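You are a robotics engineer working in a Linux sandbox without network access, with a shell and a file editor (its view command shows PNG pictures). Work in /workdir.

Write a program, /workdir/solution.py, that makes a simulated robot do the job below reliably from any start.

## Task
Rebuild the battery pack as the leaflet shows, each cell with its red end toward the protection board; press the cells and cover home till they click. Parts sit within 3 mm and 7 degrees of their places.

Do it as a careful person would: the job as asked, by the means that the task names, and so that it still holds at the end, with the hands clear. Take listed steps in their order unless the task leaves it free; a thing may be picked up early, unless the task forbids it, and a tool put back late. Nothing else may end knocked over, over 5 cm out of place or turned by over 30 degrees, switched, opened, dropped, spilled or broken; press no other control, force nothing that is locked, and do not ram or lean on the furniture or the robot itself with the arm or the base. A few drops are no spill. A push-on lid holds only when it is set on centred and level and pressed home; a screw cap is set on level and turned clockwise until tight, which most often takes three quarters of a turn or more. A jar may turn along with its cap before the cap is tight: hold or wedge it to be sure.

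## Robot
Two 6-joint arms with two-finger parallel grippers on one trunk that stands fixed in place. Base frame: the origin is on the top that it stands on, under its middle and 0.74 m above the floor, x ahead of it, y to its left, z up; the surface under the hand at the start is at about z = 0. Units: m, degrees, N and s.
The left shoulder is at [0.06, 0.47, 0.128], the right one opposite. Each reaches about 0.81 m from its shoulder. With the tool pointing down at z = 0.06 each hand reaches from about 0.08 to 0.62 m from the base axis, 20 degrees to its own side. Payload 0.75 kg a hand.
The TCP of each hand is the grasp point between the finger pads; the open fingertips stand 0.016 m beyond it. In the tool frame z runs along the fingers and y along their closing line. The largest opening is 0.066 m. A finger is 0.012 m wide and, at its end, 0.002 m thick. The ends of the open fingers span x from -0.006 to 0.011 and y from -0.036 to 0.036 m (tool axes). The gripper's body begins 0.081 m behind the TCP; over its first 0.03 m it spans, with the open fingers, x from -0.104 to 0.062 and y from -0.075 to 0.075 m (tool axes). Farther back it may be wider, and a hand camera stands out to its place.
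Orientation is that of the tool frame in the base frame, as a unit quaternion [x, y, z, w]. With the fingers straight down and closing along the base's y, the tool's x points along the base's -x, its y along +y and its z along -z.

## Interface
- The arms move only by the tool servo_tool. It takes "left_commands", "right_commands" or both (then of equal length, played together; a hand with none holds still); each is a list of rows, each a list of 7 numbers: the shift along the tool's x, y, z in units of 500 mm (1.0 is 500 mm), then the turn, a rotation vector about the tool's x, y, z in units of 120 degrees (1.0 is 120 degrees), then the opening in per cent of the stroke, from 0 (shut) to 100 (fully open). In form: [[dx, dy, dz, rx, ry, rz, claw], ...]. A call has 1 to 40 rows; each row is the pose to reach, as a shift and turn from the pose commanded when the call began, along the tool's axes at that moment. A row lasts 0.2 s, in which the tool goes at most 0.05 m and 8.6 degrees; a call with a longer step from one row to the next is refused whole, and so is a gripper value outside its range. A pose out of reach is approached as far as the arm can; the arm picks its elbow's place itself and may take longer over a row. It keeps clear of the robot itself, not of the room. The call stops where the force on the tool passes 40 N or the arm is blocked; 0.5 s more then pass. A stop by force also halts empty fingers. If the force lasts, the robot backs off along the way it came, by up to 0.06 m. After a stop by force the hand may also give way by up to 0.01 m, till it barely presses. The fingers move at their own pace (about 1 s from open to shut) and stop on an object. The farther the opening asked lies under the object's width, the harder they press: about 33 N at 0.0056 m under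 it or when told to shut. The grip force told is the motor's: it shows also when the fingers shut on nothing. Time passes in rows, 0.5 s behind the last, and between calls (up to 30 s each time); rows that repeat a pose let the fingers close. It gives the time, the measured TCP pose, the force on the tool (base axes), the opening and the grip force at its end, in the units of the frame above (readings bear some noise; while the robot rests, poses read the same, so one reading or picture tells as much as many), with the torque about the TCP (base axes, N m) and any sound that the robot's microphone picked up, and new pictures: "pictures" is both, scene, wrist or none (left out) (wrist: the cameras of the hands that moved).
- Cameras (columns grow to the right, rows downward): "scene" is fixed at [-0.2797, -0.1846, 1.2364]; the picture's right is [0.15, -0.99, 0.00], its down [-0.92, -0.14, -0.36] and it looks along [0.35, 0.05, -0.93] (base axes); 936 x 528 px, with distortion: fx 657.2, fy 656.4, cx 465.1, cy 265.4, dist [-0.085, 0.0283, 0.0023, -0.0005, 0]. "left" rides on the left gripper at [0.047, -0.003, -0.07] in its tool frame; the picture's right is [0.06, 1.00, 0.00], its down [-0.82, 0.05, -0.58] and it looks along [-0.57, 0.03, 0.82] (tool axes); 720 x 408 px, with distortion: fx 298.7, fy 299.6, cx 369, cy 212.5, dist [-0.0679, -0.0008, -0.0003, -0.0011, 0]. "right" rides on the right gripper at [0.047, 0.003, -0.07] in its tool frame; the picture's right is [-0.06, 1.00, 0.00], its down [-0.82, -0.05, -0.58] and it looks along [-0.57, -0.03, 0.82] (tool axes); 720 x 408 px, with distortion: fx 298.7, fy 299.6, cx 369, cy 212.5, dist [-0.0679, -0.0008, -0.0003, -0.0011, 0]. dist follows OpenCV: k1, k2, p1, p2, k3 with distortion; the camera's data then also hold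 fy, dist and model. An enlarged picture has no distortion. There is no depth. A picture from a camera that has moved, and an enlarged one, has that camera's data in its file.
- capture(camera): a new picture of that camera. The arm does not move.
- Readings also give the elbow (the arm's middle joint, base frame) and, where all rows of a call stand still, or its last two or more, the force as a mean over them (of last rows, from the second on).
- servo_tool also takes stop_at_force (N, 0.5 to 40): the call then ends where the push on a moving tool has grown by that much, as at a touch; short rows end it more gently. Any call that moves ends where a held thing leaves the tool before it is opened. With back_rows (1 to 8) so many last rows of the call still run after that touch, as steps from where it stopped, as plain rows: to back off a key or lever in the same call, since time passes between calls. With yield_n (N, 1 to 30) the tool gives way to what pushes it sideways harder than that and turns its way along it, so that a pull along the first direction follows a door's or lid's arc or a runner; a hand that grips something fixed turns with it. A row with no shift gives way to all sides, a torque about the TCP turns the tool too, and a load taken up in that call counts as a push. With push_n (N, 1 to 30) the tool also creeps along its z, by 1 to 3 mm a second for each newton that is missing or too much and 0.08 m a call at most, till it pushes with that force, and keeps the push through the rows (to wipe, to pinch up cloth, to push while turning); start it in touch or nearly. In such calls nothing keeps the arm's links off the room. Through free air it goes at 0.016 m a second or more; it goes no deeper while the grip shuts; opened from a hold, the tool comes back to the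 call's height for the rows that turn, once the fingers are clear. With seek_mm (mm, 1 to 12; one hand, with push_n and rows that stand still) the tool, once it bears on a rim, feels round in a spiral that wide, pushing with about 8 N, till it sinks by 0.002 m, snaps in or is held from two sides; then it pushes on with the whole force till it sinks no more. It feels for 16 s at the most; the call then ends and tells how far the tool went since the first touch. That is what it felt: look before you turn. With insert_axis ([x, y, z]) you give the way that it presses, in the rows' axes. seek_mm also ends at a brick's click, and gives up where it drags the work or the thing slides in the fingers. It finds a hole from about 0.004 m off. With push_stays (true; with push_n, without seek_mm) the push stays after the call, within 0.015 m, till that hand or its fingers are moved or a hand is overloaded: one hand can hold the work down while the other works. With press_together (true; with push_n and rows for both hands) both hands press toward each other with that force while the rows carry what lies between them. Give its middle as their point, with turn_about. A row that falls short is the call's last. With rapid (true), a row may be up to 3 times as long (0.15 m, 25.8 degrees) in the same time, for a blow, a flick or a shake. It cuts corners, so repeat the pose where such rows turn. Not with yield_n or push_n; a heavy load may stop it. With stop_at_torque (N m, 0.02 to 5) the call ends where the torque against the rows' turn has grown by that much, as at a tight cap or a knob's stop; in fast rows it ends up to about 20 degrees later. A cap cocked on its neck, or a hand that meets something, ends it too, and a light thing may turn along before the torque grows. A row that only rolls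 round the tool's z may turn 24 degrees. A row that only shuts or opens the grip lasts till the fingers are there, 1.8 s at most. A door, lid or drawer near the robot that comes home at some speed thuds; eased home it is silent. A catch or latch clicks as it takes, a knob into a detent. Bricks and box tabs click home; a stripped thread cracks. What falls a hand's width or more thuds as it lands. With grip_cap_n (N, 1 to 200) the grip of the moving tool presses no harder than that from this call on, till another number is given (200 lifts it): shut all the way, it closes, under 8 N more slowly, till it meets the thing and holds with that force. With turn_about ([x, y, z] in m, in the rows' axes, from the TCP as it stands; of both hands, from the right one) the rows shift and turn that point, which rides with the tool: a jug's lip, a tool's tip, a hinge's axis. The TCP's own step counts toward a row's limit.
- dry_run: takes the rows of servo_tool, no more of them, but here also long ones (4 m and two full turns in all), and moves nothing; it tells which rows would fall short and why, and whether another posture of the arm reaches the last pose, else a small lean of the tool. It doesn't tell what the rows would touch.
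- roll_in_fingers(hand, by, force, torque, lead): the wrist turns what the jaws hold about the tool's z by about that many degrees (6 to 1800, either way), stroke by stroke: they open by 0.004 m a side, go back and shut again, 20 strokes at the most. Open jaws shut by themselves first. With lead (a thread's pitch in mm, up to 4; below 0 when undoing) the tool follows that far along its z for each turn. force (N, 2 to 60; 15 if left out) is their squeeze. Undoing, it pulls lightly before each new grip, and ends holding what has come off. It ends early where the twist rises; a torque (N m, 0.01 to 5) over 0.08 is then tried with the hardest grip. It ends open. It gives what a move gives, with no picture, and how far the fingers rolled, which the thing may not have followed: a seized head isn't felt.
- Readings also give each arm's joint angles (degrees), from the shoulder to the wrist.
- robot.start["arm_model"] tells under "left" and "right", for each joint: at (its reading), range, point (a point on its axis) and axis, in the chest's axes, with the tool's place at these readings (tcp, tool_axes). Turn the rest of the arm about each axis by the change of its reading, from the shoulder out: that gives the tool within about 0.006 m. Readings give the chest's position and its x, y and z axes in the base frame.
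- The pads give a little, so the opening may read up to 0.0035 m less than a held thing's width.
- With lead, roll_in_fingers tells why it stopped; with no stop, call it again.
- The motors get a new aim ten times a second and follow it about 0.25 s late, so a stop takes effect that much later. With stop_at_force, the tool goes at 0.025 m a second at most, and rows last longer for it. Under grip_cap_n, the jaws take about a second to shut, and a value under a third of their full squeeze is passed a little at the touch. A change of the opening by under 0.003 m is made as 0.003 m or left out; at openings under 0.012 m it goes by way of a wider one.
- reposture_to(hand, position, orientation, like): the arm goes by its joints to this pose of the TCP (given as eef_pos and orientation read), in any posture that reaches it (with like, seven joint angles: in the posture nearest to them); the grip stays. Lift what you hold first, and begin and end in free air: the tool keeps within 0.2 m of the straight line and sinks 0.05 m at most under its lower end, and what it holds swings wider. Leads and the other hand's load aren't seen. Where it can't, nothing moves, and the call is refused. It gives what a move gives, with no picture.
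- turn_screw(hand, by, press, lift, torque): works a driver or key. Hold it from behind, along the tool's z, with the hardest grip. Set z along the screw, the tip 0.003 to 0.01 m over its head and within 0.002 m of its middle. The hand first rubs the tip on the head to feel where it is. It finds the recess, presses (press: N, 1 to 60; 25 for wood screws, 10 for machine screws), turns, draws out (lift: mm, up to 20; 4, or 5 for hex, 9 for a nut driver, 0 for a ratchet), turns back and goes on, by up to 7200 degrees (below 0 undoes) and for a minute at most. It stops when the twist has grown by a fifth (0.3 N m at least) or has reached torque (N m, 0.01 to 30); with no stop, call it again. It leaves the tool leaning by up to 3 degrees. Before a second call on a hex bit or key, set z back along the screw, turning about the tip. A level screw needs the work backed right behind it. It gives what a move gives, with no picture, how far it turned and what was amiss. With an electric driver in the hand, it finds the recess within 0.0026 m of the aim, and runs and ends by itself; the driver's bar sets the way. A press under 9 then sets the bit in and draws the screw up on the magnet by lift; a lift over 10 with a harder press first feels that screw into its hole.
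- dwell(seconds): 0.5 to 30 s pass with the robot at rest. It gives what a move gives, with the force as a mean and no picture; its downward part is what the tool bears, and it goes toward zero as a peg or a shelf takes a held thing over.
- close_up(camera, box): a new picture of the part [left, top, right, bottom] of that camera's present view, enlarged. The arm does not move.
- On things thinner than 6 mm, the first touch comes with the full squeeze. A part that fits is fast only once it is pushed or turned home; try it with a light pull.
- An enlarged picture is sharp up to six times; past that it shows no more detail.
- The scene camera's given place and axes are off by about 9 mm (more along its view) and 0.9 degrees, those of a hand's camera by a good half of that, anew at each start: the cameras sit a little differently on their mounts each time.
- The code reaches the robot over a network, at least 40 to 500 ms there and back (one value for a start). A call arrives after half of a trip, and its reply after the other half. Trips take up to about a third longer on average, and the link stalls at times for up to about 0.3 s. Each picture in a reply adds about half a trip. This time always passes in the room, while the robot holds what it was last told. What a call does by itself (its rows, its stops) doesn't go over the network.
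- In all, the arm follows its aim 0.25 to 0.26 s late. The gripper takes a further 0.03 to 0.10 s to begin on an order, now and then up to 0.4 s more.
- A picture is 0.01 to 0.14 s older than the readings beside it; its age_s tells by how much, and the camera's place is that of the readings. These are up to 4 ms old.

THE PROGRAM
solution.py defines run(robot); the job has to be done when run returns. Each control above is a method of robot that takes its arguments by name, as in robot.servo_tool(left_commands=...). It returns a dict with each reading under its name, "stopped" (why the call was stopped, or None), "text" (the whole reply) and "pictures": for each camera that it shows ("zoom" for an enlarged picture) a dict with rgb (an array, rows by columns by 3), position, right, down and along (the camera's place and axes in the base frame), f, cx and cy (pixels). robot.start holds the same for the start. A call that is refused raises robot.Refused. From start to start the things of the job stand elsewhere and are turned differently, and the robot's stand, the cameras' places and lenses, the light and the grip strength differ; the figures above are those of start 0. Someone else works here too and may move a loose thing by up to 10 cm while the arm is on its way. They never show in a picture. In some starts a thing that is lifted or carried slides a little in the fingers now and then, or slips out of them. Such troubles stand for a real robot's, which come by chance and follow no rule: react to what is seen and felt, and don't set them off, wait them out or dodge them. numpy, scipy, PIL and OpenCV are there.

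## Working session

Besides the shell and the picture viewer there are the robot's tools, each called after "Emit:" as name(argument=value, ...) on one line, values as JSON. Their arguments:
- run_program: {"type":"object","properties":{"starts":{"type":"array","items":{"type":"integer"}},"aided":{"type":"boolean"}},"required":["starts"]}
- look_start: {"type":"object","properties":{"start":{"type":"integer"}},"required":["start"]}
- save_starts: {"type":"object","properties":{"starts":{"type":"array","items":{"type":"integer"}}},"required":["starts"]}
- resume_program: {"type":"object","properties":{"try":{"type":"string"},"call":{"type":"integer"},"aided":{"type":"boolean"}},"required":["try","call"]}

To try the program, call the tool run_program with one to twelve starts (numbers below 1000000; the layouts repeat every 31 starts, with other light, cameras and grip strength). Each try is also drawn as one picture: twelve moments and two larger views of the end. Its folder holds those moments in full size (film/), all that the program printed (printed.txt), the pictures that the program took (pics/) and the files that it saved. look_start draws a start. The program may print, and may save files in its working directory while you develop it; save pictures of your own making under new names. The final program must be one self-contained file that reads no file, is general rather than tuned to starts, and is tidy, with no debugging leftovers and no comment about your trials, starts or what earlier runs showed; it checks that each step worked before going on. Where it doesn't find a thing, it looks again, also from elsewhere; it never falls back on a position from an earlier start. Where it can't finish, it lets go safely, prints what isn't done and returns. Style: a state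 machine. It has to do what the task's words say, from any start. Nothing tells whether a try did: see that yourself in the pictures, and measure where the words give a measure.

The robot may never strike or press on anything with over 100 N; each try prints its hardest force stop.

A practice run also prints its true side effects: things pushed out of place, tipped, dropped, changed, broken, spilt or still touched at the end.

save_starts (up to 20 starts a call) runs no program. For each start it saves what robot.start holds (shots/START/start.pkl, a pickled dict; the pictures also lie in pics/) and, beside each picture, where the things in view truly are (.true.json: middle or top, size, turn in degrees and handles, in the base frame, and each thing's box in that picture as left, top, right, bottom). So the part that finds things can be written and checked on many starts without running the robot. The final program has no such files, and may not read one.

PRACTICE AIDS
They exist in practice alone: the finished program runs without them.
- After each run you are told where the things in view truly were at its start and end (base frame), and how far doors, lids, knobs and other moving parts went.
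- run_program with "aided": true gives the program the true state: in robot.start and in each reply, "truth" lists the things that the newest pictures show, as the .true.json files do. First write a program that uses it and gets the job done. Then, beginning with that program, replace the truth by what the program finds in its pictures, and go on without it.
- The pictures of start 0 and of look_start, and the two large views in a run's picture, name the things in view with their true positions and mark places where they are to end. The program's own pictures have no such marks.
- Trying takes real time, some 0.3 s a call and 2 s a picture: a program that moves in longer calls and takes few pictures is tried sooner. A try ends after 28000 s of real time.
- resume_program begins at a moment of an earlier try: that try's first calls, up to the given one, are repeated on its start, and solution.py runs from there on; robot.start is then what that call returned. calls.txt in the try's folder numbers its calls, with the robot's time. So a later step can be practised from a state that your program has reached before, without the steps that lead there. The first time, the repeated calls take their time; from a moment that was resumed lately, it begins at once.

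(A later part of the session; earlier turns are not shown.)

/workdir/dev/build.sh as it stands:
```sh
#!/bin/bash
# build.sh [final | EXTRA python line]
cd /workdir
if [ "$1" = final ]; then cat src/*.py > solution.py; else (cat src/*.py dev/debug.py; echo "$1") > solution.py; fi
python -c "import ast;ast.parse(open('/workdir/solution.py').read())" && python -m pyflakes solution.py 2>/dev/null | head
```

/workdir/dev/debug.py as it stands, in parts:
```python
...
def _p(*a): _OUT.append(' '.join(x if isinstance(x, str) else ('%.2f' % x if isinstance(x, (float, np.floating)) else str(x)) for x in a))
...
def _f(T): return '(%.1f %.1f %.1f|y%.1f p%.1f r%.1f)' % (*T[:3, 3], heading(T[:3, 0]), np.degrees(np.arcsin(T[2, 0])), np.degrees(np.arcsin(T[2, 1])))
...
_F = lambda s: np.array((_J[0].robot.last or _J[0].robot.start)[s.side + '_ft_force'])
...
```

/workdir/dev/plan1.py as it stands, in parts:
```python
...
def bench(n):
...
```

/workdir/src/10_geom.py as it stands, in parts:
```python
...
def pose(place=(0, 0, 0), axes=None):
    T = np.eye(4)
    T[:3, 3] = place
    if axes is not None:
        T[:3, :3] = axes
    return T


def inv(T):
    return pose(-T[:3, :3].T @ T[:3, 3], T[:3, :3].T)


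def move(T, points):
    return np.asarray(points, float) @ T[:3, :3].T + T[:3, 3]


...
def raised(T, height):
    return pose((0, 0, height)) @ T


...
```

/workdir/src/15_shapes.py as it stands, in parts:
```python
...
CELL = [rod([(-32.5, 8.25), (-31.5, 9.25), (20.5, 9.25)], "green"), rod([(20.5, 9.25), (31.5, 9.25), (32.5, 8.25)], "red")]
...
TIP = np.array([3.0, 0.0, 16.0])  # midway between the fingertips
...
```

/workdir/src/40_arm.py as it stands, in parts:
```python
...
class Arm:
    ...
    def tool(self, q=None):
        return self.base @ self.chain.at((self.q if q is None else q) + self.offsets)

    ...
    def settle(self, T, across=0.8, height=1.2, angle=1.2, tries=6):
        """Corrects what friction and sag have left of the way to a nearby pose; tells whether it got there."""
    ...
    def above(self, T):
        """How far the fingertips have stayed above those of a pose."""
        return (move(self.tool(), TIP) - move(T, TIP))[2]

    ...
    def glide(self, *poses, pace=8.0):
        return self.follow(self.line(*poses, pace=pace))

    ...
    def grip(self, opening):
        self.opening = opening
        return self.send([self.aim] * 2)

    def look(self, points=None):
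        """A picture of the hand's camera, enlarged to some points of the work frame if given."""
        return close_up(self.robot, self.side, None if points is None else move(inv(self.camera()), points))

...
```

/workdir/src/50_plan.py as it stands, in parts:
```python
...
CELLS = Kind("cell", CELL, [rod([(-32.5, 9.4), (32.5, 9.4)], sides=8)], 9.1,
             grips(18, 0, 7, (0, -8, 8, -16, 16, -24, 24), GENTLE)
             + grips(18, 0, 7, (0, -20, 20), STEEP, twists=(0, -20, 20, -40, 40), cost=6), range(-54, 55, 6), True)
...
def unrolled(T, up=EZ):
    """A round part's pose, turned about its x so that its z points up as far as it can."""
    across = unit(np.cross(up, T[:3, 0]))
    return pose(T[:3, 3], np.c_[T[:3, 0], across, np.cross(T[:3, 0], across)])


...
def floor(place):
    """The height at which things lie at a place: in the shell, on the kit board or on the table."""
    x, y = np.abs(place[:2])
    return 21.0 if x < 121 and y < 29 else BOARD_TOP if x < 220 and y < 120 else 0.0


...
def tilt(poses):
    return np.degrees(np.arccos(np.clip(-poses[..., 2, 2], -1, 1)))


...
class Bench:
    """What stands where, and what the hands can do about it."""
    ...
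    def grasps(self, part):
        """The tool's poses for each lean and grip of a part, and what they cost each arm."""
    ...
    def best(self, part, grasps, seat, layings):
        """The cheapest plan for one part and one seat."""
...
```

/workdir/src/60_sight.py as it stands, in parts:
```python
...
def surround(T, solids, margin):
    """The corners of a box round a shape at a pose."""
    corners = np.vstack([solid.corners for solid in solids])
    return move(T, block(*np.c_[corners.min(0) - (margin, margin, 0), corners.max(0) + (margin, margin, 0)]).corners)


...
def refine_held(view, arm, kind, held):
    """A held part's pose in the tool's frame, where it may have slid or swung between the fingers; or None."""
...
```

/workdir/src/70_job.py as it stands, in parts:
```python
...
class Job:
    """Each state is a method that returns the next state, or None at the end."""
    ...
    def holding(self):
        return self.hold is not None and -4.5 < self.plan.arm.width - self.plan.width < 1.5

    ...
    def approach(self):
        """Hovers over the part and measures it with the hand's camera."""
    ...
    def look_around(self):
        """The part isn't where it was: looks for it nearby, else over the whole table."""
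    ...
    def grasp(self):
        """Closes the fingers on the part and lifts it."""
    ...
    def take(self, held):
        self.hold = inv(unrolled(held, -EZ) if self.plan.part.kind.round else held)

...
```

```bash
cd /workdir/dev; cat drop.py; cat > lean.py <<'EOF'
MAX_CALLS = 5000
_grasps = Bench.grasps
WANT = [None]
def _g2(s, part):
    poses, costs = _grasps(s, part)
    if WANT[0] is not None:
        lean = np.abs(np.degrees(np.arcsin(np.clip(poses[..., 2, 1], -1, 1))))
        pen = 3 * np.abs(lean - WANT[0]) + 100 * (part.kind.twists != 0)
        costs = {a: c + pen for a, c in costs.items()}
    return poses, costs
Bench.grasps = _g2
def _close(s, how):
    plan, arm = s.plan, s.plan.arm
    near = plan.grasp @ pose((0, 0, -20))
    arm.opening = plan.opening
    arm.glide(near); arm.settle(near, 1.0, 1.5)
    goal = raised(plan.grasp, -1.5) if how in 'DE' else plan.grasp
    arm.glide(goal, pace=5)
    if how in 'AB': arm.settle(goal, 1.5, 1.0, 2, 2)
    if how == 'A' and arm.bearing: arm.glide(raised(arm.tool(), arm.above(plan.grasp)))
    if how in 'CE':
        arm.grip(plan.width + 2)
        arm.settle(goal, 1.5, 1.0, 2, 2)
    F0 = _F(arm)
    arm.grip(0)
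    tip = move(arm.tool(), TIP)
    held = inv(arm.tool()) @ plan.part.T
    held[1, 3] = 0
    s.take(held)
    return F0, _F(arm), tip - move(plan.grasp, TIP)
RES = []
def _exp(s):
    part = min((p for p in s.bench.loose if p.kind is CELLS), key=lambda p: np.linalg.norm(p.T[:2, 3] - SPOT))
    home = part.T.copy(); seat = s.bench.seats[4]
    for lean, how in TRIALS:
        WANT[0] = lean
        for _ in range(3):
            kind = CELLS
            s.plan = s.bench.best(part, s.bench.grasps(part), seat, {a: np.zeros((1, len(kind.grips))) for a in s.arms})
            if not np.isfinite(s.plan.cost): nxt = None; break
            nxt = s.approach()
            if nxt == s.grasp: break
            if nxt == s.look_around:
                s.look_around(); s.bench.barred = []
                part = min((p for p in s.bench.loose if p.kind is CELLS), key=lambda p: np.linalg.norm(p.T[:2, 3] - SPOT))
        if nxt != s.grasp: RES.append('%d %s no plan' % (lean, how)); s.bench.barred = []; continue
        plan, arm = s.plan, s.plan.arm
        F0, F1, miss = _close(s, how); w = arm.width
        out = '%d %s %s tilt %.0f lean %.0f at %s plan z %.1f F %s %s miss %s w %.1f' % (lean, how, arm.side, tilt(plan.grasp), np.degrees(np.arcsin(plan.grasp[2, 1])), part.T[:3, 3], move(plan.grasp, TIP)[2], F0, F1, miss, w)
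        if s.holding():
            there = arm.tool()
            arm.glide(raised(arm.tool(), 20))
            if s.holding():
                view = arm.look(surround(arm.tool() @ inv(s.hold), CELL, 22))
                held = refine_held(view, arm, CELLS, inv(s.hold))
                out += ' held ' + (_f(held) if held is not None else 'None')
                if held is not None: s.take(held)
                T = arm.tool() @ inv(s.hold)
                goal = pose(np.r_[home[:2, 3], 9.1 + floor(home[:3, 3])] - T[:3, 3]) @ arm.tool()
                arm.glide(raised(goal, 6)); arm.glide(raised(goal, -0.5), pace=3)
                part.T = unrolled(arm.tool() @ inv(s.hold))
            else: out += ' LOST'
        else: out += ' EMPTY'
        s.hold = None; arm.grip(25); arm.glide(arm.tool() @ pose((0, 0, -30)))
        RES.append(out); _p('RES', out)
    print('\n'.join(RES))
    return s.finish
Job.choose = _exp
EOF
./build.sh "$(cat lean.py)
SPOT=(39,-150)
TRIALS=[(l,h) for l in (30,36) for _ in range(2) for h in 'ABCDE']"; grep -h "loose" ../runs/031_start42001[3569]/log.txt | head -20 | cut -c1-330
```

```text
_DROPPED = {}; _RNG = np.random.default_rng(); _st = _Robot.servo_tool
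def _st2(s, **k):
    j = _J[0]
    if _STATE[0] == 'carry' and j.hold is not None and j.holding():
        kind = j.plan.part.kind; key = list(k)[0]; rows = k[key]
        if len(rows) > 6 and _DROPPED.get(kind.name, 0) < DROPS[kind.name][0] and _RNG.random() < DROPS[kind.name][1]:
            _DROPPED[kind.name] = _DROPPED.get(kind.name, 0) + 1; n = _RNG.integers(0, len(rows) - 3)
            k = {key: [r[:6] + [min(100, (j.plan.width + 4) / 0.66) if i >= n else r[6]] for i, r in enumerate(rows)]}
            _p('   DROP', kind.name, n, len(rows))
    return _st(s, **k)
_Robot.servo_tool = _st2
   loose ce(-180.3 75.7 14.1|y-0.2 p-0.0 r-0.0) ce(-180.7 0.4 14.1|y180.0 p-0.0 r0.0) ce(-51.1 -79.0 14.1|y-128.8 p-0.0 r0.0) ce(88.5 -215.2 9.1|y-32.3 p-0.0 r-0.0) ce(49.8 -81.6 14.1|y-0.2 p-0.0 r-0.0) ce(-142.2 -168.1 9.1|y-148.0 p-0.0 r0.0) co(19.8 88.8 4.7|y0.2 p-0.0 r-0.0) pr(221.1 -70.9 -0.0|y109.5 p0.0 r0.0)
   loose ce(-180.3 75.7 14.1|y-0.2 p-0.0 r-0.0) ce(-180.7 0.4 14.1|y180.0 p-0.0 r0.0) ce(-51.1 -79.0 14.1|y-128.8 p-0.0 r0.0) ce(88.5 -215.2 9.1|y-32.3 p-0.0 r-0.0) ce(49.8 -81.6 14.1|y-0.2 p-0.0 r-0.0) ce(-142.2 -168.1 9.1|y-148.0 p-0.0 r0.0) co(19.8 88.8 4.7|y0.2 p-0.0 r-0.0) pr(221.1 -70.9 -0.0|y109.5 p0.0 r0.0)
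   loose ce(-180.6 0.6 14.1|y-180.0 p-0.0 r0.0) ce(-180.1 76.3 14.1|y-0.0 p-0.0 r-0.0) ce(173.8 -81.5 14.0|y14.5 p-0.0 r0.0) ce(38.4 -189.3 9.1|y150.9 p-0.0 r0.0) ce(-112.8 -131.4 9.1|y91.9 p-0.0 r0.0) co(20.5 89.3 4.6|y0.3 p-0.3 r-0.0) pr(262.1 -68.0 0.0|y79.4 p0.0 r0.0)
   loose ce(-180.6 0.6 14.1|y-180.0 p-0.0 r0.0) ce(-180.1 76.3 14.1|y-0.0 p-0.0 r-0.0) ce(173.8 -81.5 14.0|y14.5 p-0.0 r0.0) ce(38.4 -189.3 9.1|y150.9 p-0.0 r0.0) ce(-112.8 -131.4 9.1|y91.9 p-0.0 r0.0) co(20.5 89.3 4.6|y0.3 p-0.3 r-0.0) pr(262.1 -68.0 0.0|y79.4 p0.0 r0.0) ce(-11.3 -161.1 7.8|y-154.3 p-0.7 r0.0)
   loose co(20.5 89.4 4.6|y0.3 p-0.3 r-0.0)
   loose co(20.5 89.4 4.6|y0.3 p-0.3 r-0.0) ce(29.7 -212.9 6.9|y150.2 p-0.8 r0.0) ce(-10.2 -160.3 7.4|y-154.6 p-0.6 r0.0)
   loose co(20.5 89.4 4.6|y0.3 p-0.3 r-0.0)
   loose co(20.5 89.4 4.6|y0.3 p-0.3 r-0.0) ce(15.8 -246.0 8.8|y93.3 p-0.6 r0.0)
   loose ce(151.1 -111.1 14.1|y-112.8 p-0.0 r0.0) ce(-180.8 0.5 14.1|y-179.8 p-0.0 r0.0) ce(-150.2 -81.8 14.1|y-0.1 p-0.0 r-0.0) ce(-182.0 113.1 14.1|y164.6 p-0.0 r0.0) ce(-29.9 -205.5 9.1|y11.5 p-0.0 r0.0) ce(68.9 -200.1 9.1|y178.9 p-0.0 r0.0) co(20.0 88.7 4.8|y0.0 p0.1 r-0.0) pr(258.7 17.3 -0.0|y-150.3 p-0.0 r0.0)
   loose ce(151.1 -111.1 14.1|y-112.8 p-0.0 r0.0) ce(-180.8 0.5 14.1|y-179.8 p-0.0 r0.0) ce(-150.2 -81.8 14.1|y-0.1 p-0.0 r-0.0) ce(-182.0 113.1 14.1|y164.6 p-0.0 r0.0) ce(-29.9 -205.5 9.1|y11.5 p-0.0 r0.0) ce(68.9 -200.1 9.1|y178.9 p-0.0 r0.0) co(20.0 88.7 4.8|y0.0 p0.1 r-0.0) pr(258.7 17.3 -0.0|y-150.3 p-0.0 r0.0)
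   loose ce(135.8 -206.6 9.1|y160.5 p0.0 r0.0) ce(-124.8 -160.1 9.1|y-169.3 p-0.0 r0.0) ce(47.0 -114.9 14.1|y-26.4 p-0.0 r-0.0) ce(-49.7 -81.9 14.1|y-180.0 p-0.0 r0.0) ce(-180.3 75.6 14.1|y0.1 p0.0 r0.0) ce(-180.3 0.3 14.1|y179.6 p-0.0 r0.0) co(19.8 88.9 4.7|y0.1 p0.0 r0.0) pr(269.9 19.5 -0.0|y-15.4 p-0.1 r-0.0)
   loose ce(135.8 -206.6 9.1|y160.5 p0.0 r0.0) ce(-124.8 -160.1 9.1|y-169.3 p-0.0 r0.0) ce(47.0 -114.9 14.1|y-26.4 p-0.0 r-0.0) ce(-49.7 -81.9 14.1|y-180.0 p-0.0 r0.0) ce(-180.3 75.6 14.1|y0.1 p0.0 r0.0) ce(-180.3 0.3 14.1|y179.6 p-0.0 r0.0) co(19.8 88.9 4.7|y0.1 p0.0 r0.0) pr(269.9 19.5 -0.0|y-15.4 p-0.1 r-0.0)
```

```bash
cd /workdir/dev; ./build.sh "$(cat lean.py)
SPOT=(60,-200)
TRIALS=[(l,h) for l in (36,42,48) for h in 'ABCDE']"
```

```text
(no output)
```

Emit:
run_program(starts=[420015,420016], aided=true)

```text
start 420015: the program ran to its end; ended at 641 s after 338 calls; force stops 0; side effects: none; picture: runs/032_start420015/film.png
truly, at the start (base frame, m): green protection board middle [0.165, -0.312, 0.01], turned 80.0 degrees; green cell middle [0.101, 0.062, 0.013], turned 5.0 degrees; green cell middle [0.073, -0.039, 0.009], turned 115.0 degrees; green cell middle [0.043, -0.089, 0.009], turned 59.0 degrees; green cell middle [0.151, -0.224, 0.016], turned -75.0 degrees; green cell middle [0.233, 0.13, 0.015], turned 90.0 degrees; green cell middle [0.308, 0.13, 0.015], turned -90.0 degrees; battery cover middle [0.321, -0.07, 0.014], turned -90.0 degrees; yellow cloth middle [0.346, 0.347, 0.023], its own corners [[0.367, 0.235, 0.005], [0.377, 0.349, 0.005], [0.267, 0.422, 0.005], [0.401, 0.314, 0.005]], 21% lying open; grey tray middle [0.338, 0.325, 0.02], turned -90.0 degrees
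truly, at the end (base frame, m): green protection board middle [0.165, -0.312, 0.01], turned 80.0 degrees; green cell middle [0.101, 0.062, 0.013], turned 5.0 degrees; green cell middle [0.041, -0.088, 0.009], turned 119.0 degrees; green cell middle [-0.009, -0.136, 0.009], turned 33.0 degrees; green cell middle [0.151, -0.224, 0.016], turned -75.0 degrees; green cell middle [0.233, 0.13, 0.015], turned 90.0 degrees; green cell middle [0.308, 0.13, 0.015], turned -90.0 degrees; battery cover middle [0.321, -0.07, 0.014], turned -90.0 degrees; yellow cloth middle [0.346, 0.347, 0.023], its own corners [[0.367, 0.235, 0.005], [0.377, 0.349, 0.005], [0.267, 0.422, 0.005], [0.401, 0.314, 0.005]], 21% lying open; grey tray middle [0.338, 0.325, 0.02], turned -90.0 degrees
t 37 lean 36 at [  38.2 -180.4    9.1] plan z 7.5 F [ 1.6 -1.8  8.2] [ 1.6 -0.3  5. ] miss [ 0.2 -0.3 -0.6] w 16.8 held (2.0 0.0 14.8|y179.8 p7.2 r-0.0)
36 C right tilt 37 lean -36 at [  37.6 -189.4    9.1] plan z 7.5 F [1.1 1.1 2. ] [-0.9 -2.7  2. ] miss [ 1.3 -1.4 -0.3] w 16.8 held (10.8 -0.1 16.4|y0.0 p8.2 r-0.0)
36 D right tilt 37 lean -36 at [  39.2 -195.4    9.1] plan z 7.5 F [4.4 1.  9.7] [1.8 0.6 5.7] miss [ 0.1  0.7 -0.4] w 16.8 held (12.1 -0.3 16.5|y-1.0 p8.9 r-0.1)
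36 E right tilt 37 lean -36 at [  37.7 -192.5    9.1] plan z 7.5 F [ 2.9 -0.2  7.1] [2.5 2.  6.5] miss [-0.7  0.8 -0.7] w 16.8 held (10.7 -0.2 15.9|y-0.3 p8.8 r-0.1)
42 A right tilt 42 lean 42 at [  38.5 -192.9    9.1] plan z 8.2 F [1.6 5.  6. ] [-1.1  1.7  3.7] miss [ 0.4  0.5 -0.2] w 16.8 held (-22.0 0.4 16.9|y179.1 p0.4 r0.0)
42 B right tilt 42 lean -42 at [  38.2 -188.7    9.1] plan z 8.4 F [4.1 9.  5.7] [2.7 5.2 3.2] miss [ 1.4 -1.2 -0.8] w 16.8 held (27.0 -0.1 16.1|y-0.0 p0.7 r-0.0)
42 C right tilt 42 lean -42 at [  36.2 -188.8    9.1] plan z 8.4 F [-1.6 -5.8  1.4] [-1.5 -5.8  1.4] miss [-0.7  0.1 -0.4] w 16.8 held (10.5 -0.2 15.9|y-0.4 p0.6 r-0.0)
42 D right tilt 42 lean -42 at [  42.2 -198.7    9.1] plan z 8.3 F [3.5 3.  6.7] [1.7 1.9 4.8] miss [-0.4 -0.5  0.2] w 16.8 held (26.2 -0.2 17.8|y0.0 p1.0 r-0.0)
42 E right tilt 42 lean 42 at [  36.6 -189.9    9.1] plan z 8.4 F [1.9 1.5 5.4] [1.6 0.3 3.3] miss [-0.4 -0.3 -0.9] w 16.8 held (-21.7 0.6 16.6|y178.7 p0.4 r0.0)
48 A right tilt 48 lean -48 at [  36.7 -188.7    9.1] plan z 9.1 F [ 0.8  2.3 -2.1] [ 0.8  3.3 -1.1] miss [-0.7  0.5  4.4] w 0.0 EMPTY
48 B right tilt 48 lean 48 at [  44.8 -202.5    9.1] plan z 9.2 F [5.2 9.4 7.6] [1.4 2.1 2.9] miss [ 1.6 -1.2 -0.2] w 16.4 held (-22.9 0.2 18.2|y179.4 p-0.4 r0.0)
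48 C right tilt 48 lean 48 at [  45.9 -207.6    9.1] plan z 9.3 F [0.  3.  1.3] [ 0.  -2.3  2.8] miss [ 0.1 -0.  -0. ] w 16.8 held (-4.5 0.1 19.0|y179.9 p5.4 r0.0)
48 D left tilt 48 lean -48 at [  36.2 -188.7    9.1] plan z 9.3 F [-0.1 11.1  7.6] [-1.1  3.2  4. ] miss [2.2 0.5 2.5] w 16.4 held (14.1 0.0 17.9|y0.3 p-2.3 r-0.0)
48 E right tilt 48 lean -48 at [  38.  -186.9    9.1] plan z 9.1 F [-0.2 -0.1  3.2] [-0.1 -2.8  5.8] miss [ 0.4 -0.9 -0.1] w 16.4 held (10.8 -0.1 17.9|y0.1 p0.1 r-0.0)
Stopped because None. Not done: protection board, cell 1 of the far row, cell 2 of the far row, cell 3 of the far row, cell 1 of the near row, cell 2 of the near row, cell 3 of the near row, cover.
be su ca ca se lo fi  52 pics 338 calls

start 420016: the program ran to its end; ended at 458 s after 279 calls; force stops 0; side effects: none; picture: runs/032_start420016/film.png
truly, at the start (base frame, m): green protection board middle [0.3, -0.258, 0.01], turned -150.0 degrees; green cell middle [0.201, 0.15, 0.015], turned -90.0 degrees; green cell middle [0.076, 0.03, 0.009], turned -76.0 degrees; green cell middle [0.084, -0.068, 0.009], turned 90.0 degrees; green cell middle [0.172, -0.15, 0.014], turned 157.0 degrees; green cell middle [0.283, 0.18, 0.015], turned 90.0 degrees; green cell middle [0.396, 0.182, 0.014], turned 76.0 degrees; battery cover middle [0.371, -0.02, 0.014], turned -90.0 degrees; battery shell middle [0.283, 0.0, 0.019], turned -90.0 degrees; beige kit board middle [0.283, 0.0, 0.006], turned -90.0 degrees; battery leaflet middle [0.531, -0.062, 0.133], turned -89.0 degrees; grey tray middle [0.388, 0.375, 0.02], turned -90.0 degrees; yellow cloth middle [0.396, 0.397, 0.023], its own corners [[0.417, 0.285, 0.005], [0.427, 0.399, 0.005], [0.317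, 0.472, 0.005], [0.451, 0.364, 0.005]], 21% lying open
truly, at the end (base frame, m): green protection board middle [0.3, -0.258, 0.01], turned -150.0 degrees; green cell middle [0.201, 0.15, 0.015], turned -90.0 degrees; green cell middle [0.076, 0.03, 0.009], turned -76.0 degrees; green cell middle [0.085, -0.068, 0.009], turned 92.0 degrees; green cell middle [0.172, -0.15, 0.014], turned 157.0 degrees; green cell middle [0.283, 0.18, 0.015], turned 90.0 degrees; green cell middle [0.396, 0.182, 0.014], turned 76.0 degrees; battery cover middle [0.371, -0.02, 0.014], turned -90.0 degrees; yellow cloth middle [0.396, 0.397, 0.023], its own corners [[0.417, 0.285, 0.005], [0.427, 0.399, 0.005], [0.317, 0.472, 0.005], [0.451, 0.364, 0.005]], 21% lying open; grey tray middle [0.388, 0.375, 0.02], turned -90.0 degrees
.6    9.1] plan z 7.0 F [  1.8 -11.4  12.1] [ 0.8 -6.5  7.6] miss [-0.5 -1.1 -0.1] w 16.9 held (11.3 -0.0 15.1|y0.3 p4.9 r0.0)
36 C right tilt 36 lean -36 at [  66.8 -200.     9.1] plan z 7.0 F [2.3 0.8 3.2] [2.  3.4 4.9] miss [0.3 0.7 0.3] w 16.9 held (11.1 -0.1 15.6|y0.2 p4.8 r0.0)
36 D right tilt 36 lean 36 at [  67.2 -199.3    9.1] plan z 6.7 F [3.  0.7 7.2] [ 1.1 -0.7  4.6] miss [-1.1  1.5  0.7] w 17.0 held (-4.2 0.2 15.1|y179.4 p-0.2 r-0.0)
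36 E right tilt 36 lean 36 at [  67.7 -199.8    9.1] plan z 6.7 F [3.9 6.3 9.7] [3.2 3.8 7. ] miss [-1.8  0.5 -0.1] w 17.0 held (4.8 0.1 14.6|y179.7 p0.8 r0.0)
42 A right tilt 43 lean 42 at [  69.4 -212.3    9.1] plan z 8.4 F [4.6 4.1 9.7] [2.3 3.9 6.8] miss [-0.1  0.2 -0.5] w 16.9 held (3.9 0.2 16.6|y179.9 p-9.1 r-0.0)
42 B right tilt 42 lean -42 at [  68.5 -199.9    9.1] plan z 8.4 F [ 2.5 -1.9  8.6] [ 0.6 -1.6  5.9] miss [ 0.3 -0.2 -0.9] w 17.0 held (2.9 -0.1 14.7|y0.1 p-0.2 r-0.0)
42 C right tilt 42 lean 42 at [  66.  -199.8    9.1] plan z 8.4 F [1.2 0.7 2.7] [2.  0.6 2.7] miss [-0.6 -0.2 -0.3] w 16.9 held (3.7 0.1 16.5|y179.9 p0.5 r0.0)
42 D right tilt 42 lean -42 at [  69.8 -203.7    9.1] plan z 8.4 F [4.5 0.5 7.6] [2.  0.9 5.1] miss [-0.1  0.8  0.8] w 16.9 held (2.6 -0.2 17.6|y0.3 p6.1 r0.1)
42 E right tilt 42 lean 42 at [  67.  -202.3    9.1] plan z 8.4 F [1.3 6.  4.6] [-0.2  3.2  4.2] miss [-0.1  0.4 -0.7] w 16.9 held (3.3 0.1 16.5|y-179.2 p-0.0 r-0.0)
48 A right tilt 48 lean -48 at [  70.5 -228.3    9.1] plan z 9.1 F [ 2.6 -2.   9. ] [ 0.9 -1.8  5.9] miss [ 0.2  0.2 -0.6] w 16.9 held (3.2 -0.1 16.2|y0.7 p-2.5 r-0.0)
48 B right tilt 48 lean -48 at [  68.1 -200.8    9.1] plan z 9.2 F [ 3.6 -4.6  9.6] [ 1.1 -1.2  6.5] miss [ 0.2 -3.2  0.7] w 16.6 held (11.0 0.0 17.5|y0.3 p-1.5 r-0.0)
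48 C right tilt 48 lean -48 at [  66.7 -199.3    9.1] plan z 9.1 F [ 1.3 -0.3  3.7] [ 1.4 -0.4  4.6] miss [ 0.6 -0.9  0.2] w 16.8 held (3.2 0.0 16.9|y0.1 p-2.7 r-0.0)
48 D right tilt 48 lean 48 at [  68.1 -198.6    9.1] plan z 9.1 F [ 1.8 -1.2  6.1] [1.1 1.3 4.5] miss [-1.1  0.7  0.8] w 16.4 held (11.7 0.2 19.5|y-179.9 p-0.2 r-0.0)
48 E right tilt 48 lean -48 at [  69.5 -198.4    9.1] plan z 9.1 F [ 4.2 -1.9  8.2] [ 0.7 -0.3  6.8] miss [-0.1 -2.1  0.4] w 16.7 held (2.5 -0.1 18.1|y0.3 p-0.1 r-0.0)
Stopped because None. Not done: protection board, cell 1 of the far row, cell 2 of the far row, cell 3 of the far row, cell 1 of the near row, cell 2 of the near row, cell 3 of the near row, cover.
be su ca ca se fi  44 pics 279 calls
```

```bash
cd /workdir; grep -h "^RES" runs/032_*/log.txt | cut -c5-200; grep -n "" runs/032_start420015/log.txt | sed -n '60,125p' | cut -c1-200
```

```text
36 A left tilt 36 lean -36 at [ -10.8 -160.7   10.3] plan z 7.0 F [1.1 3.3 1.1] [-0.8  4.1 -1. ] miss [ 1.5 -3.   3.9] w 16.8 held (10.6 -0.1 18.1|y-0.2 p1.9 r-0.0)
36 B right tilt 37 lean 36 at [  38.2 -180.4    9.1] plan z 7.5 F [ 1.6 -1.8  8.2] [ 1.6 -0.3  5. ] miss [ 0.2 -0.3 -0.6] w 16.8 held (2.0 0.0 14.8|y179.8 p7.2 r-0.0)
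36 C right tilt 37 lean -36 at [  37.6 -189.4    9.1] plan z 7.5 F [1.1 1.1 2. ] [-0.9 -2.7  2. ] miss [ 1.3 -1.4 -0.3] w 16.8 held (10.8 -0.1 16.4|y0.0 p8.2 r-0.0)
36 D right tilt 37 lean -36 at [  39.2 -195.4    9.1] plan z 7.5 F [4.4 1.  9.7] [1.8 0.6 5.7] miss [ 0.1  0.7 -0.4] w 16.8 held (12.1 -0.3 16.5|y-1.0 p8.9 r-0.1)
36 E right tilt 37 lean -36 at [  37.7 -192.5    9.1] plan z 7.5 F [ 2.9 -0.2  7.1] [2.5 2.  6.5] miss [-0.7  0.8 -0.7] w 16.8 held (10.7 -0.2 15.9|y-0.3 p8.8 r-0.1)
42 A right tilt 42 lean 42 at [  38.5 -192.9    9.1] plan z 8.2 F [1.6 5.  6. ] [-1.1  1.7  3.7] miss [ 0.4  0.5 -0.2] w 16.8 held (-22.0 0.4 16.9|y179.1 p0.4 r0.0)
42 B right tilt 42 lean -42 at [  38.2 -188.7    9.1] plan z 8.4 F [4.1 9.  5.7] [2.7 5.2 3.2] miss [ 1.4 -1.2 -0.8] w 16.8 held (27.0 -0.1 16.1|y-0.0 p0.7 r-0.0)
42 C right tilt 42 lean -42 at [  36.2 -188.8    9.1] plan z 8.4 F [-1.6 -5.8  1.4] [-1.5 -5.8  1.4] miss [-0.7  0.1 -0.4] w 16.8 held (10.5 -0.2 15.9|y-0.4 p0.6 r-0.0)
42 D right tilt 42 lean -42 at [  42.2 -198.7    9.1] plan z 8.3 F [3.5 3.  6.7] [1.7 1.9 4.8] miss [-0.4 -0.5  0.2] w 16.8 held (26.2 -0.2 17.8|y0.0 p1.0 r-0.0)
42 E right tilt 42 lean 42 at [  36.6 -189.9    9.1] plan z 8.4 F [1.9 1.5 5.4] [1.6 0.3 3.3] miss [-0.4 -0.3 -0.9] w 16.8 held (-21.7 0.6 16.6|y178.7 p0.4 r0.0)
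48 A right tilt 48 lean -48 at [  36.7 -188.7    9.1] plan z 9.1 F [ 0.8  2.3 -2.1] [ 0.8  3.3 -1.1] miss [-0.7  0.5  4.4] w 0.0 EMPTY
48 B right tilt 48 lean 48 at [  44.8 -202.5    9.1] plan z 9.2 F [5.2 9.4 7.6] [1.4 2.1 2.9] miss [ 1.6 -1.2 -0.2] w 16.4 held (-22.9 0.2 18.2|y179.4 p-0.4 r0.0)
48 C right tilt 48 lean 48 at [  45.9 -207.6    9.1] plan z 9.3 F [0.  3.  1.3] [ 0.  -2.3  2.8] miss [ 0.1 -0.  -0. ] w 16.8 held (-4.5 0.1 19.0|y179.9 p5.4 r0.0)
48 D left tilt 48 lean -48 at [  36.2 -188.7    9.1] plan z 9.3 F [-0.1 11.1  7.6] [-1.1  3.2  4. ] miss [2.2 0.5 2.5] w 16.4 held (14.1 0.0 17.9|y0.3 p-2.3 r-0.0)
48 E right tilt 48 lean -48 at [  38.  -186.9    9.1] plan z 9.1 F [-0.2 -0.1  3.2] [-0.1 -2.8  5.8] miss [ 0.4 -0.9 -0.1] w 16.4 held (10.8 -0.1 17.9|y0.1 p0.1 r-0.0)
36 A right tilt 36 lean 36 at [  67.  -198.9    9.1] plan z 6.7 F [ 4.7 -1.7  2.6] [0.9 0.3 0.4] miss [-0.6 -6.4  2. ] w 16.9 held (3.2 0.1 16.9|y180.0 p0.7 r0.0)
36 B right tilt 36 lean -36 at [  67.3 -204.6    9.1] plan z 7.0 F [  1.8 -11.4  12.1] [ 0.8 -6.5  7.6] miss [-0.5 -1.1 -0.1] w 16.9 held (11.3 -0.0 15.1|y0.3 p4.9 r0.0)
36 C right tilt 36 lean -36 at [  66.8 -200.     9.1] plan z 7.0 F [2.3 0.8 3.2] [2.  3.4 4.9] miss [0.3 0.7 0.3] w 16.9 held (11.1 -0.1 15.6|y0.2 p4.8 r0.0)
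36 D right tilt 36 lean 36 at [  67.2 -199.3    9.1] plan z 6.7 F [3.  0.7 7.2] [ 1.1 -0.7  4.6] miss [-1.1  1.5  0.7] w 17.0 held (-4.2 0.2 15.1|y179.4 p-0.2 r-0.0)
36 E right tilt 36 lean 36 at [  67.7 -199.8    9.1] plan z 6.7 F [3.9 6.3 9.7] [3.2 3.8 7. ] miss [-1.8  0.5 -0.1] w 17.0 held (4.8 0.1 14.6|y179.7 p0.8 r0.0)
42 A right tilt 43 lean 42 at [  69.4 -212.3    9.1] plan z 8.4 F [4.6 4.1 9.7] [2.3 3.9 6.8] miss [-0.1  0.2 -0.5] w 16.9 held (3.9 0.2 16.6|y179.9 p-9.1 r-0.0)
42 B right tilt 42 lean -42 at [  68.5 -199.9    9.1] plan z 8.4 F [ 2.5 -1.9  8.6] [ 0.6 -1.6  5.9] miss [ 0.3 -0.2 -0.9] w 17.0 held (2.9 -0.1 14.7|y0.1 p-0.2 r-0.0)
42 C right tilt 42 lean 42 at [  66.  -199.8    9.1] plan z 8.4 F [1.2 0.7 2.7] [2.  0.6 2.7] miss [-0.6 -0.2 -0.3] w 16.9 held (3.7 0.1 16.5|y179.9 p0.5 r0.0)
42 D right tilt 42 lean -42 at [  69.8 -203.7    9.1] plan z 8.4 F [4.5 0.5 7.6] [2.  0.9 5.1] miss [-0.1  0.8  0.8] w 16.9 held (2.6 -0.2 17.6|y0.3 p6.1 r0.1)
42 E right tilt 42 lean 42 at [  67.  -202.3    9.1] plan z 8.4 F [1.3 6.  4.6] [-0.2  3.2  4.2] miss [-0.1  0.4 -0.7] w 16.9 held (3.3 0.1 16.5|y-179.2 p-0.0 r-0.0)
48 A right tilt 48 lean -48 at [  70.5 -228.3    9.1] plan z 9.1 F [ 2.6 -2.   9. ] [ 0.9 -1.8  5.9] miss [ 0.2  0.2 -0.6] w 16.9 held (3.2 -0.1 16.2|y0.7 p-2.5 r-0.0)
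48 B right tilt 48 lean -48 at [  68.1 -200.8    9.1] plan z 9.2 F [ 3.6 -4.6  9.6] [ 1.1 -1.2  6.5] miss [ 0.2 -3.2  0.7] w 16.6 held (11.0 0.0 17.5|y0.3 p-1.5 r-0.0)
48 C right tilt 48 lean -48 at [  66.7 -199.3    9.1] plan z 9.1 F [ 1.3 -0.3  3.7] [ 1.4 -0.4  4.6] miss [ 0.6 -0.9  0.2] w 16.8 held (3.2 0.0 16.9|y0.1 p-2.7 r-0.0)
48 D right tilt 48 lean 48 at [  68.1 -198.6    9.1] plan z 9.1 F [ 1.8 -1.2  6.1] [1.1 1.3 4.5] miss [-1.1  0.7  0.8] w 16.4 held (11.7 0.2 19.5|y-179.9 p-0.2 r-0.0)
48 E right tilt 48 lean -48 at [  69.5 -198.4    9.1] plan z 9.1 F [ 4.2 -1.9  8.2] [ 0.7 -0.3  6.8] miss [-0.1 -2.1  0.4] w 16.7 held (2.5 -0.1 18.1|y0.3 p-0.1 r-0.0)
60:   refine_part (-10.8 -160.7 10.3|y-155.0 p0.4 r-0.0) 0.89/231(e0.96/78)
61:   plan left 11.10 (-2.6 -159.5 7.0|t36)
62:      glide True (-9.4 -150.0 22.3|t36) [-1.9 -1.2 -0.9] [-2.1  7.8  1.5]
63:      settle True [-0.2 -0.1  1.4] 0.30
64:      glide True (-4.2 -155.3 10.3|t36) [-1.6  4.2  3.3] [1.3 4.8 7.6]
65:      settle False [-0.7  4.4  3.3] 0.25
66:      glide True (-2.0 -155.3 10.3|t36) [ 1.3 -0.2 -3.3] [1.1 3.3 1.1]
67:      grip True 0 16.80 (-1.1 -162.5 10.9|t36)
68:      glide True (-2.3 -163.0 23.6|t36) [-1.2 -0.5 -7.3] [ 0.7 -1.9 -5. ]
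69:   pic 17 left f354
70:   refine_held (10.6 -0.1 18.1|y-0.2 p1.9 r-0.0) 0.84/186(e0.82/76)
71:      glide True (43.3 -177.9 18.3|t36) [-0.5  8.8  1.6] [-2.   7.1  0.5]
72:      glide True (45.8 -178.3 11.1|t36) [2.  8.3 0.9] [0.9 3.  3.1]
73:      grip True 25 24.80 (46.1 -178.6 10.6|t36)
74:      glide True (37.3 -162.4 33.4|t36) [-1.3  0.  -1.3] [ 1.3 -9.3 -2.4]
75:RES 36 A left tilt 36 lean -36 at [ -10.8 -160.7   10.3] plan z 7.0 F [1.1 3.3 1.1] [-0.8  4.1 -1. ] miss [ 1.5 -3.   3.9] w 16.8 held (10.6 -0.1 18.1|y-0.2 p1.9 r-0.0)
76:> approach call 74
77:   pic 18 right f473
78:   refine_part (38.2 -180.4 9.1|y-154.2 p-0.0 r-0.0) 0.76/206(e0.46/78) 0.90/220(e0.76/76)
79:   plan right 11.31 (38.5 -181.5 7.5|t37)
80:      glide True (34.6 -170.1 24.9|t37) [-1.4 -0.2  1.4] [ 2.   5.2 -1.6]
81:      settle True [ 0.1 -0.3  0.1] 0.39
82:      glide True (38.3 -180.9 8.4|t37) [-0.2  0.6  0.9] [3.  1.  4.3]
83:      settle False [-0.2  0.8  0.9] 0.18
84:      grip True 0 16.80 (38.7 -181.9 6.9|t37)
85:      glide True (40.5 -182.6 24.1|t37) [ 1.8 -0.7 -2.8] [ 0.1  1.  -3.7]
86:   pic 19 right f378
87:   refine_held (2.0 0.0 14.8|y179.8 p7.2 r-0.0) 0.85/185(e0.73/86)
88:      glide True (37.3 -191.1 15.2|t37) [-1.3  0.2  1.2] [0.8 1.2 1.6]
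89:      glide True (38.6 -191.6 7.1|t37) [ 0.1 -0.3 -0.4] [0.5 0.9 1.6]
90:      grip True 25 24.40 (39.4 -193.1 8.5|t38)
91:      glide True (35.0 -174.8 30.0|t37) [-0.1  0.4 -2.2] [-0.2  0.5 -3. ]
92:RES 36 B right tilt 37 lean 36 at [  38.2 -180.4    9.1] plan z 7.5 F [ 1.6 -1.8  8.2] [ 1.6 -0.3  5. ] miss [ 0.2 -0.3 -0.6] w 16.8 held (2.0 0.0 14.8|y179.8 p7.2 r-0.0)
93:> approach call 94
94:   pic 20 right f524
95:   refine_part (37.6 -189.4 9.1|y-153.8 p0.1 r0.0) 0.91/272(e1.00/76)
96:   plan right 11.39 (45.0 -187.0 7.5|t37)
97:      glide True (41.2 -174.6 23.9|t37) [-1.3  0.7  0.4] [-0.1  0.9  2.5]
98:      settle True [ 0.6  0.  -1.1] 0.41
99:      glide True (45.0 -185.7 8.5|t37) [-0.   1.3  1. ] [2.9 1.3 3. ]
100:      grip True 20 20.00 (45.1 -186.0 8.3|t37)
101:      settle True [ 0.2 -0.6  0.1] 0.18
102:      grip True 0 16.80 (46.3 -188.4 7.1|t37)
103:      glide True (47.0 -188.1 26.7|t37) [ 0.7  0.3 -0.4] [-0.2  0.  -4.2]
104:   pic 21 right f363
105:   refine_held (10.8 -0.1 16.4|y0.0 p8.2 r-0.0) 0.99/206(e1.00/78)
106:      glide True (43.4 -187.4 13.9|t37) [-1.2  0.4 -0.6] [-1.3 -5.8  0.9]
107:      glide True (44.0 -187.2 8.5|t37) [-0.6  0.6  0.5] [0.8 0.8 1.6]
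108:      grip True 25 24.80 (44.0 -188.0 8.6|t37)
109:      glide True (40.7 -171.8 32.4|t37) [ 0.8 -1.4 -0.1] [-0.8 -1.  -3.9]
110:RES 36 C right tilt 37 lean -36 at [  37.6 -189.4    9.1] plan z 7.5 F [1.1 1.1 2. ] [-0.9 -2.7  2. ] miss [ 1.3 -1.4 -0.3] w 16.8 held (10.8 -0.1 16.4|y0.0 p8.2 r-0.0)
111:> approach call 110
112:   pic 22 right f518
113:   refine_part (39.2 -195.4 9.1|y-153.6 p0.1 r-0.0) 0.93/266(e0.99/75)
114:   plan right 12.85 (46.6 -193.0 7.5|t37)
115:      glide True (42.6 -179.8 24.5|t37) [-1.4  1.6  1. ] [ 2.3  5.1 -1.6]
116:      settle True [-0.2  0.4 -0.2] 0.25
117:      glide True (46.8 -190.1 8.5|t37) [0.2 2.9 2.5] [4.4 1.  9.7]
118:      grip True 0 16.80 (46.7 -192.3 7.1|t37)
119:      glide True (48.8 -193.9 24.1|t37) [ 2.1 -1.7 -3. ] [ 0.5 -0.8 -3.5]
120:   pic 23 right f367
121:   refine_held (12.1 -0.3 16.5|y-1.0 p8.9 r-0.1) 1.00/210(e1.00/80)
122:      glide True (46.2 -188.1 15.5|t37) [ 0.6 -0.9  1.1] [-1.1 -4.6 -0.3]
123:      glide True (45.1 -187.1 7.5|t37) [-0.5  0.1 -0.4] [-1.5 -5.   1.7]
124:      grip True 25 24.80 (45.2 -188.4 8.5|t37)
125:      glide True (40.8 -169.3 32.7|t37) [-0.2  1.5  0.3] [ 0.1  0.3 -3.3]
```

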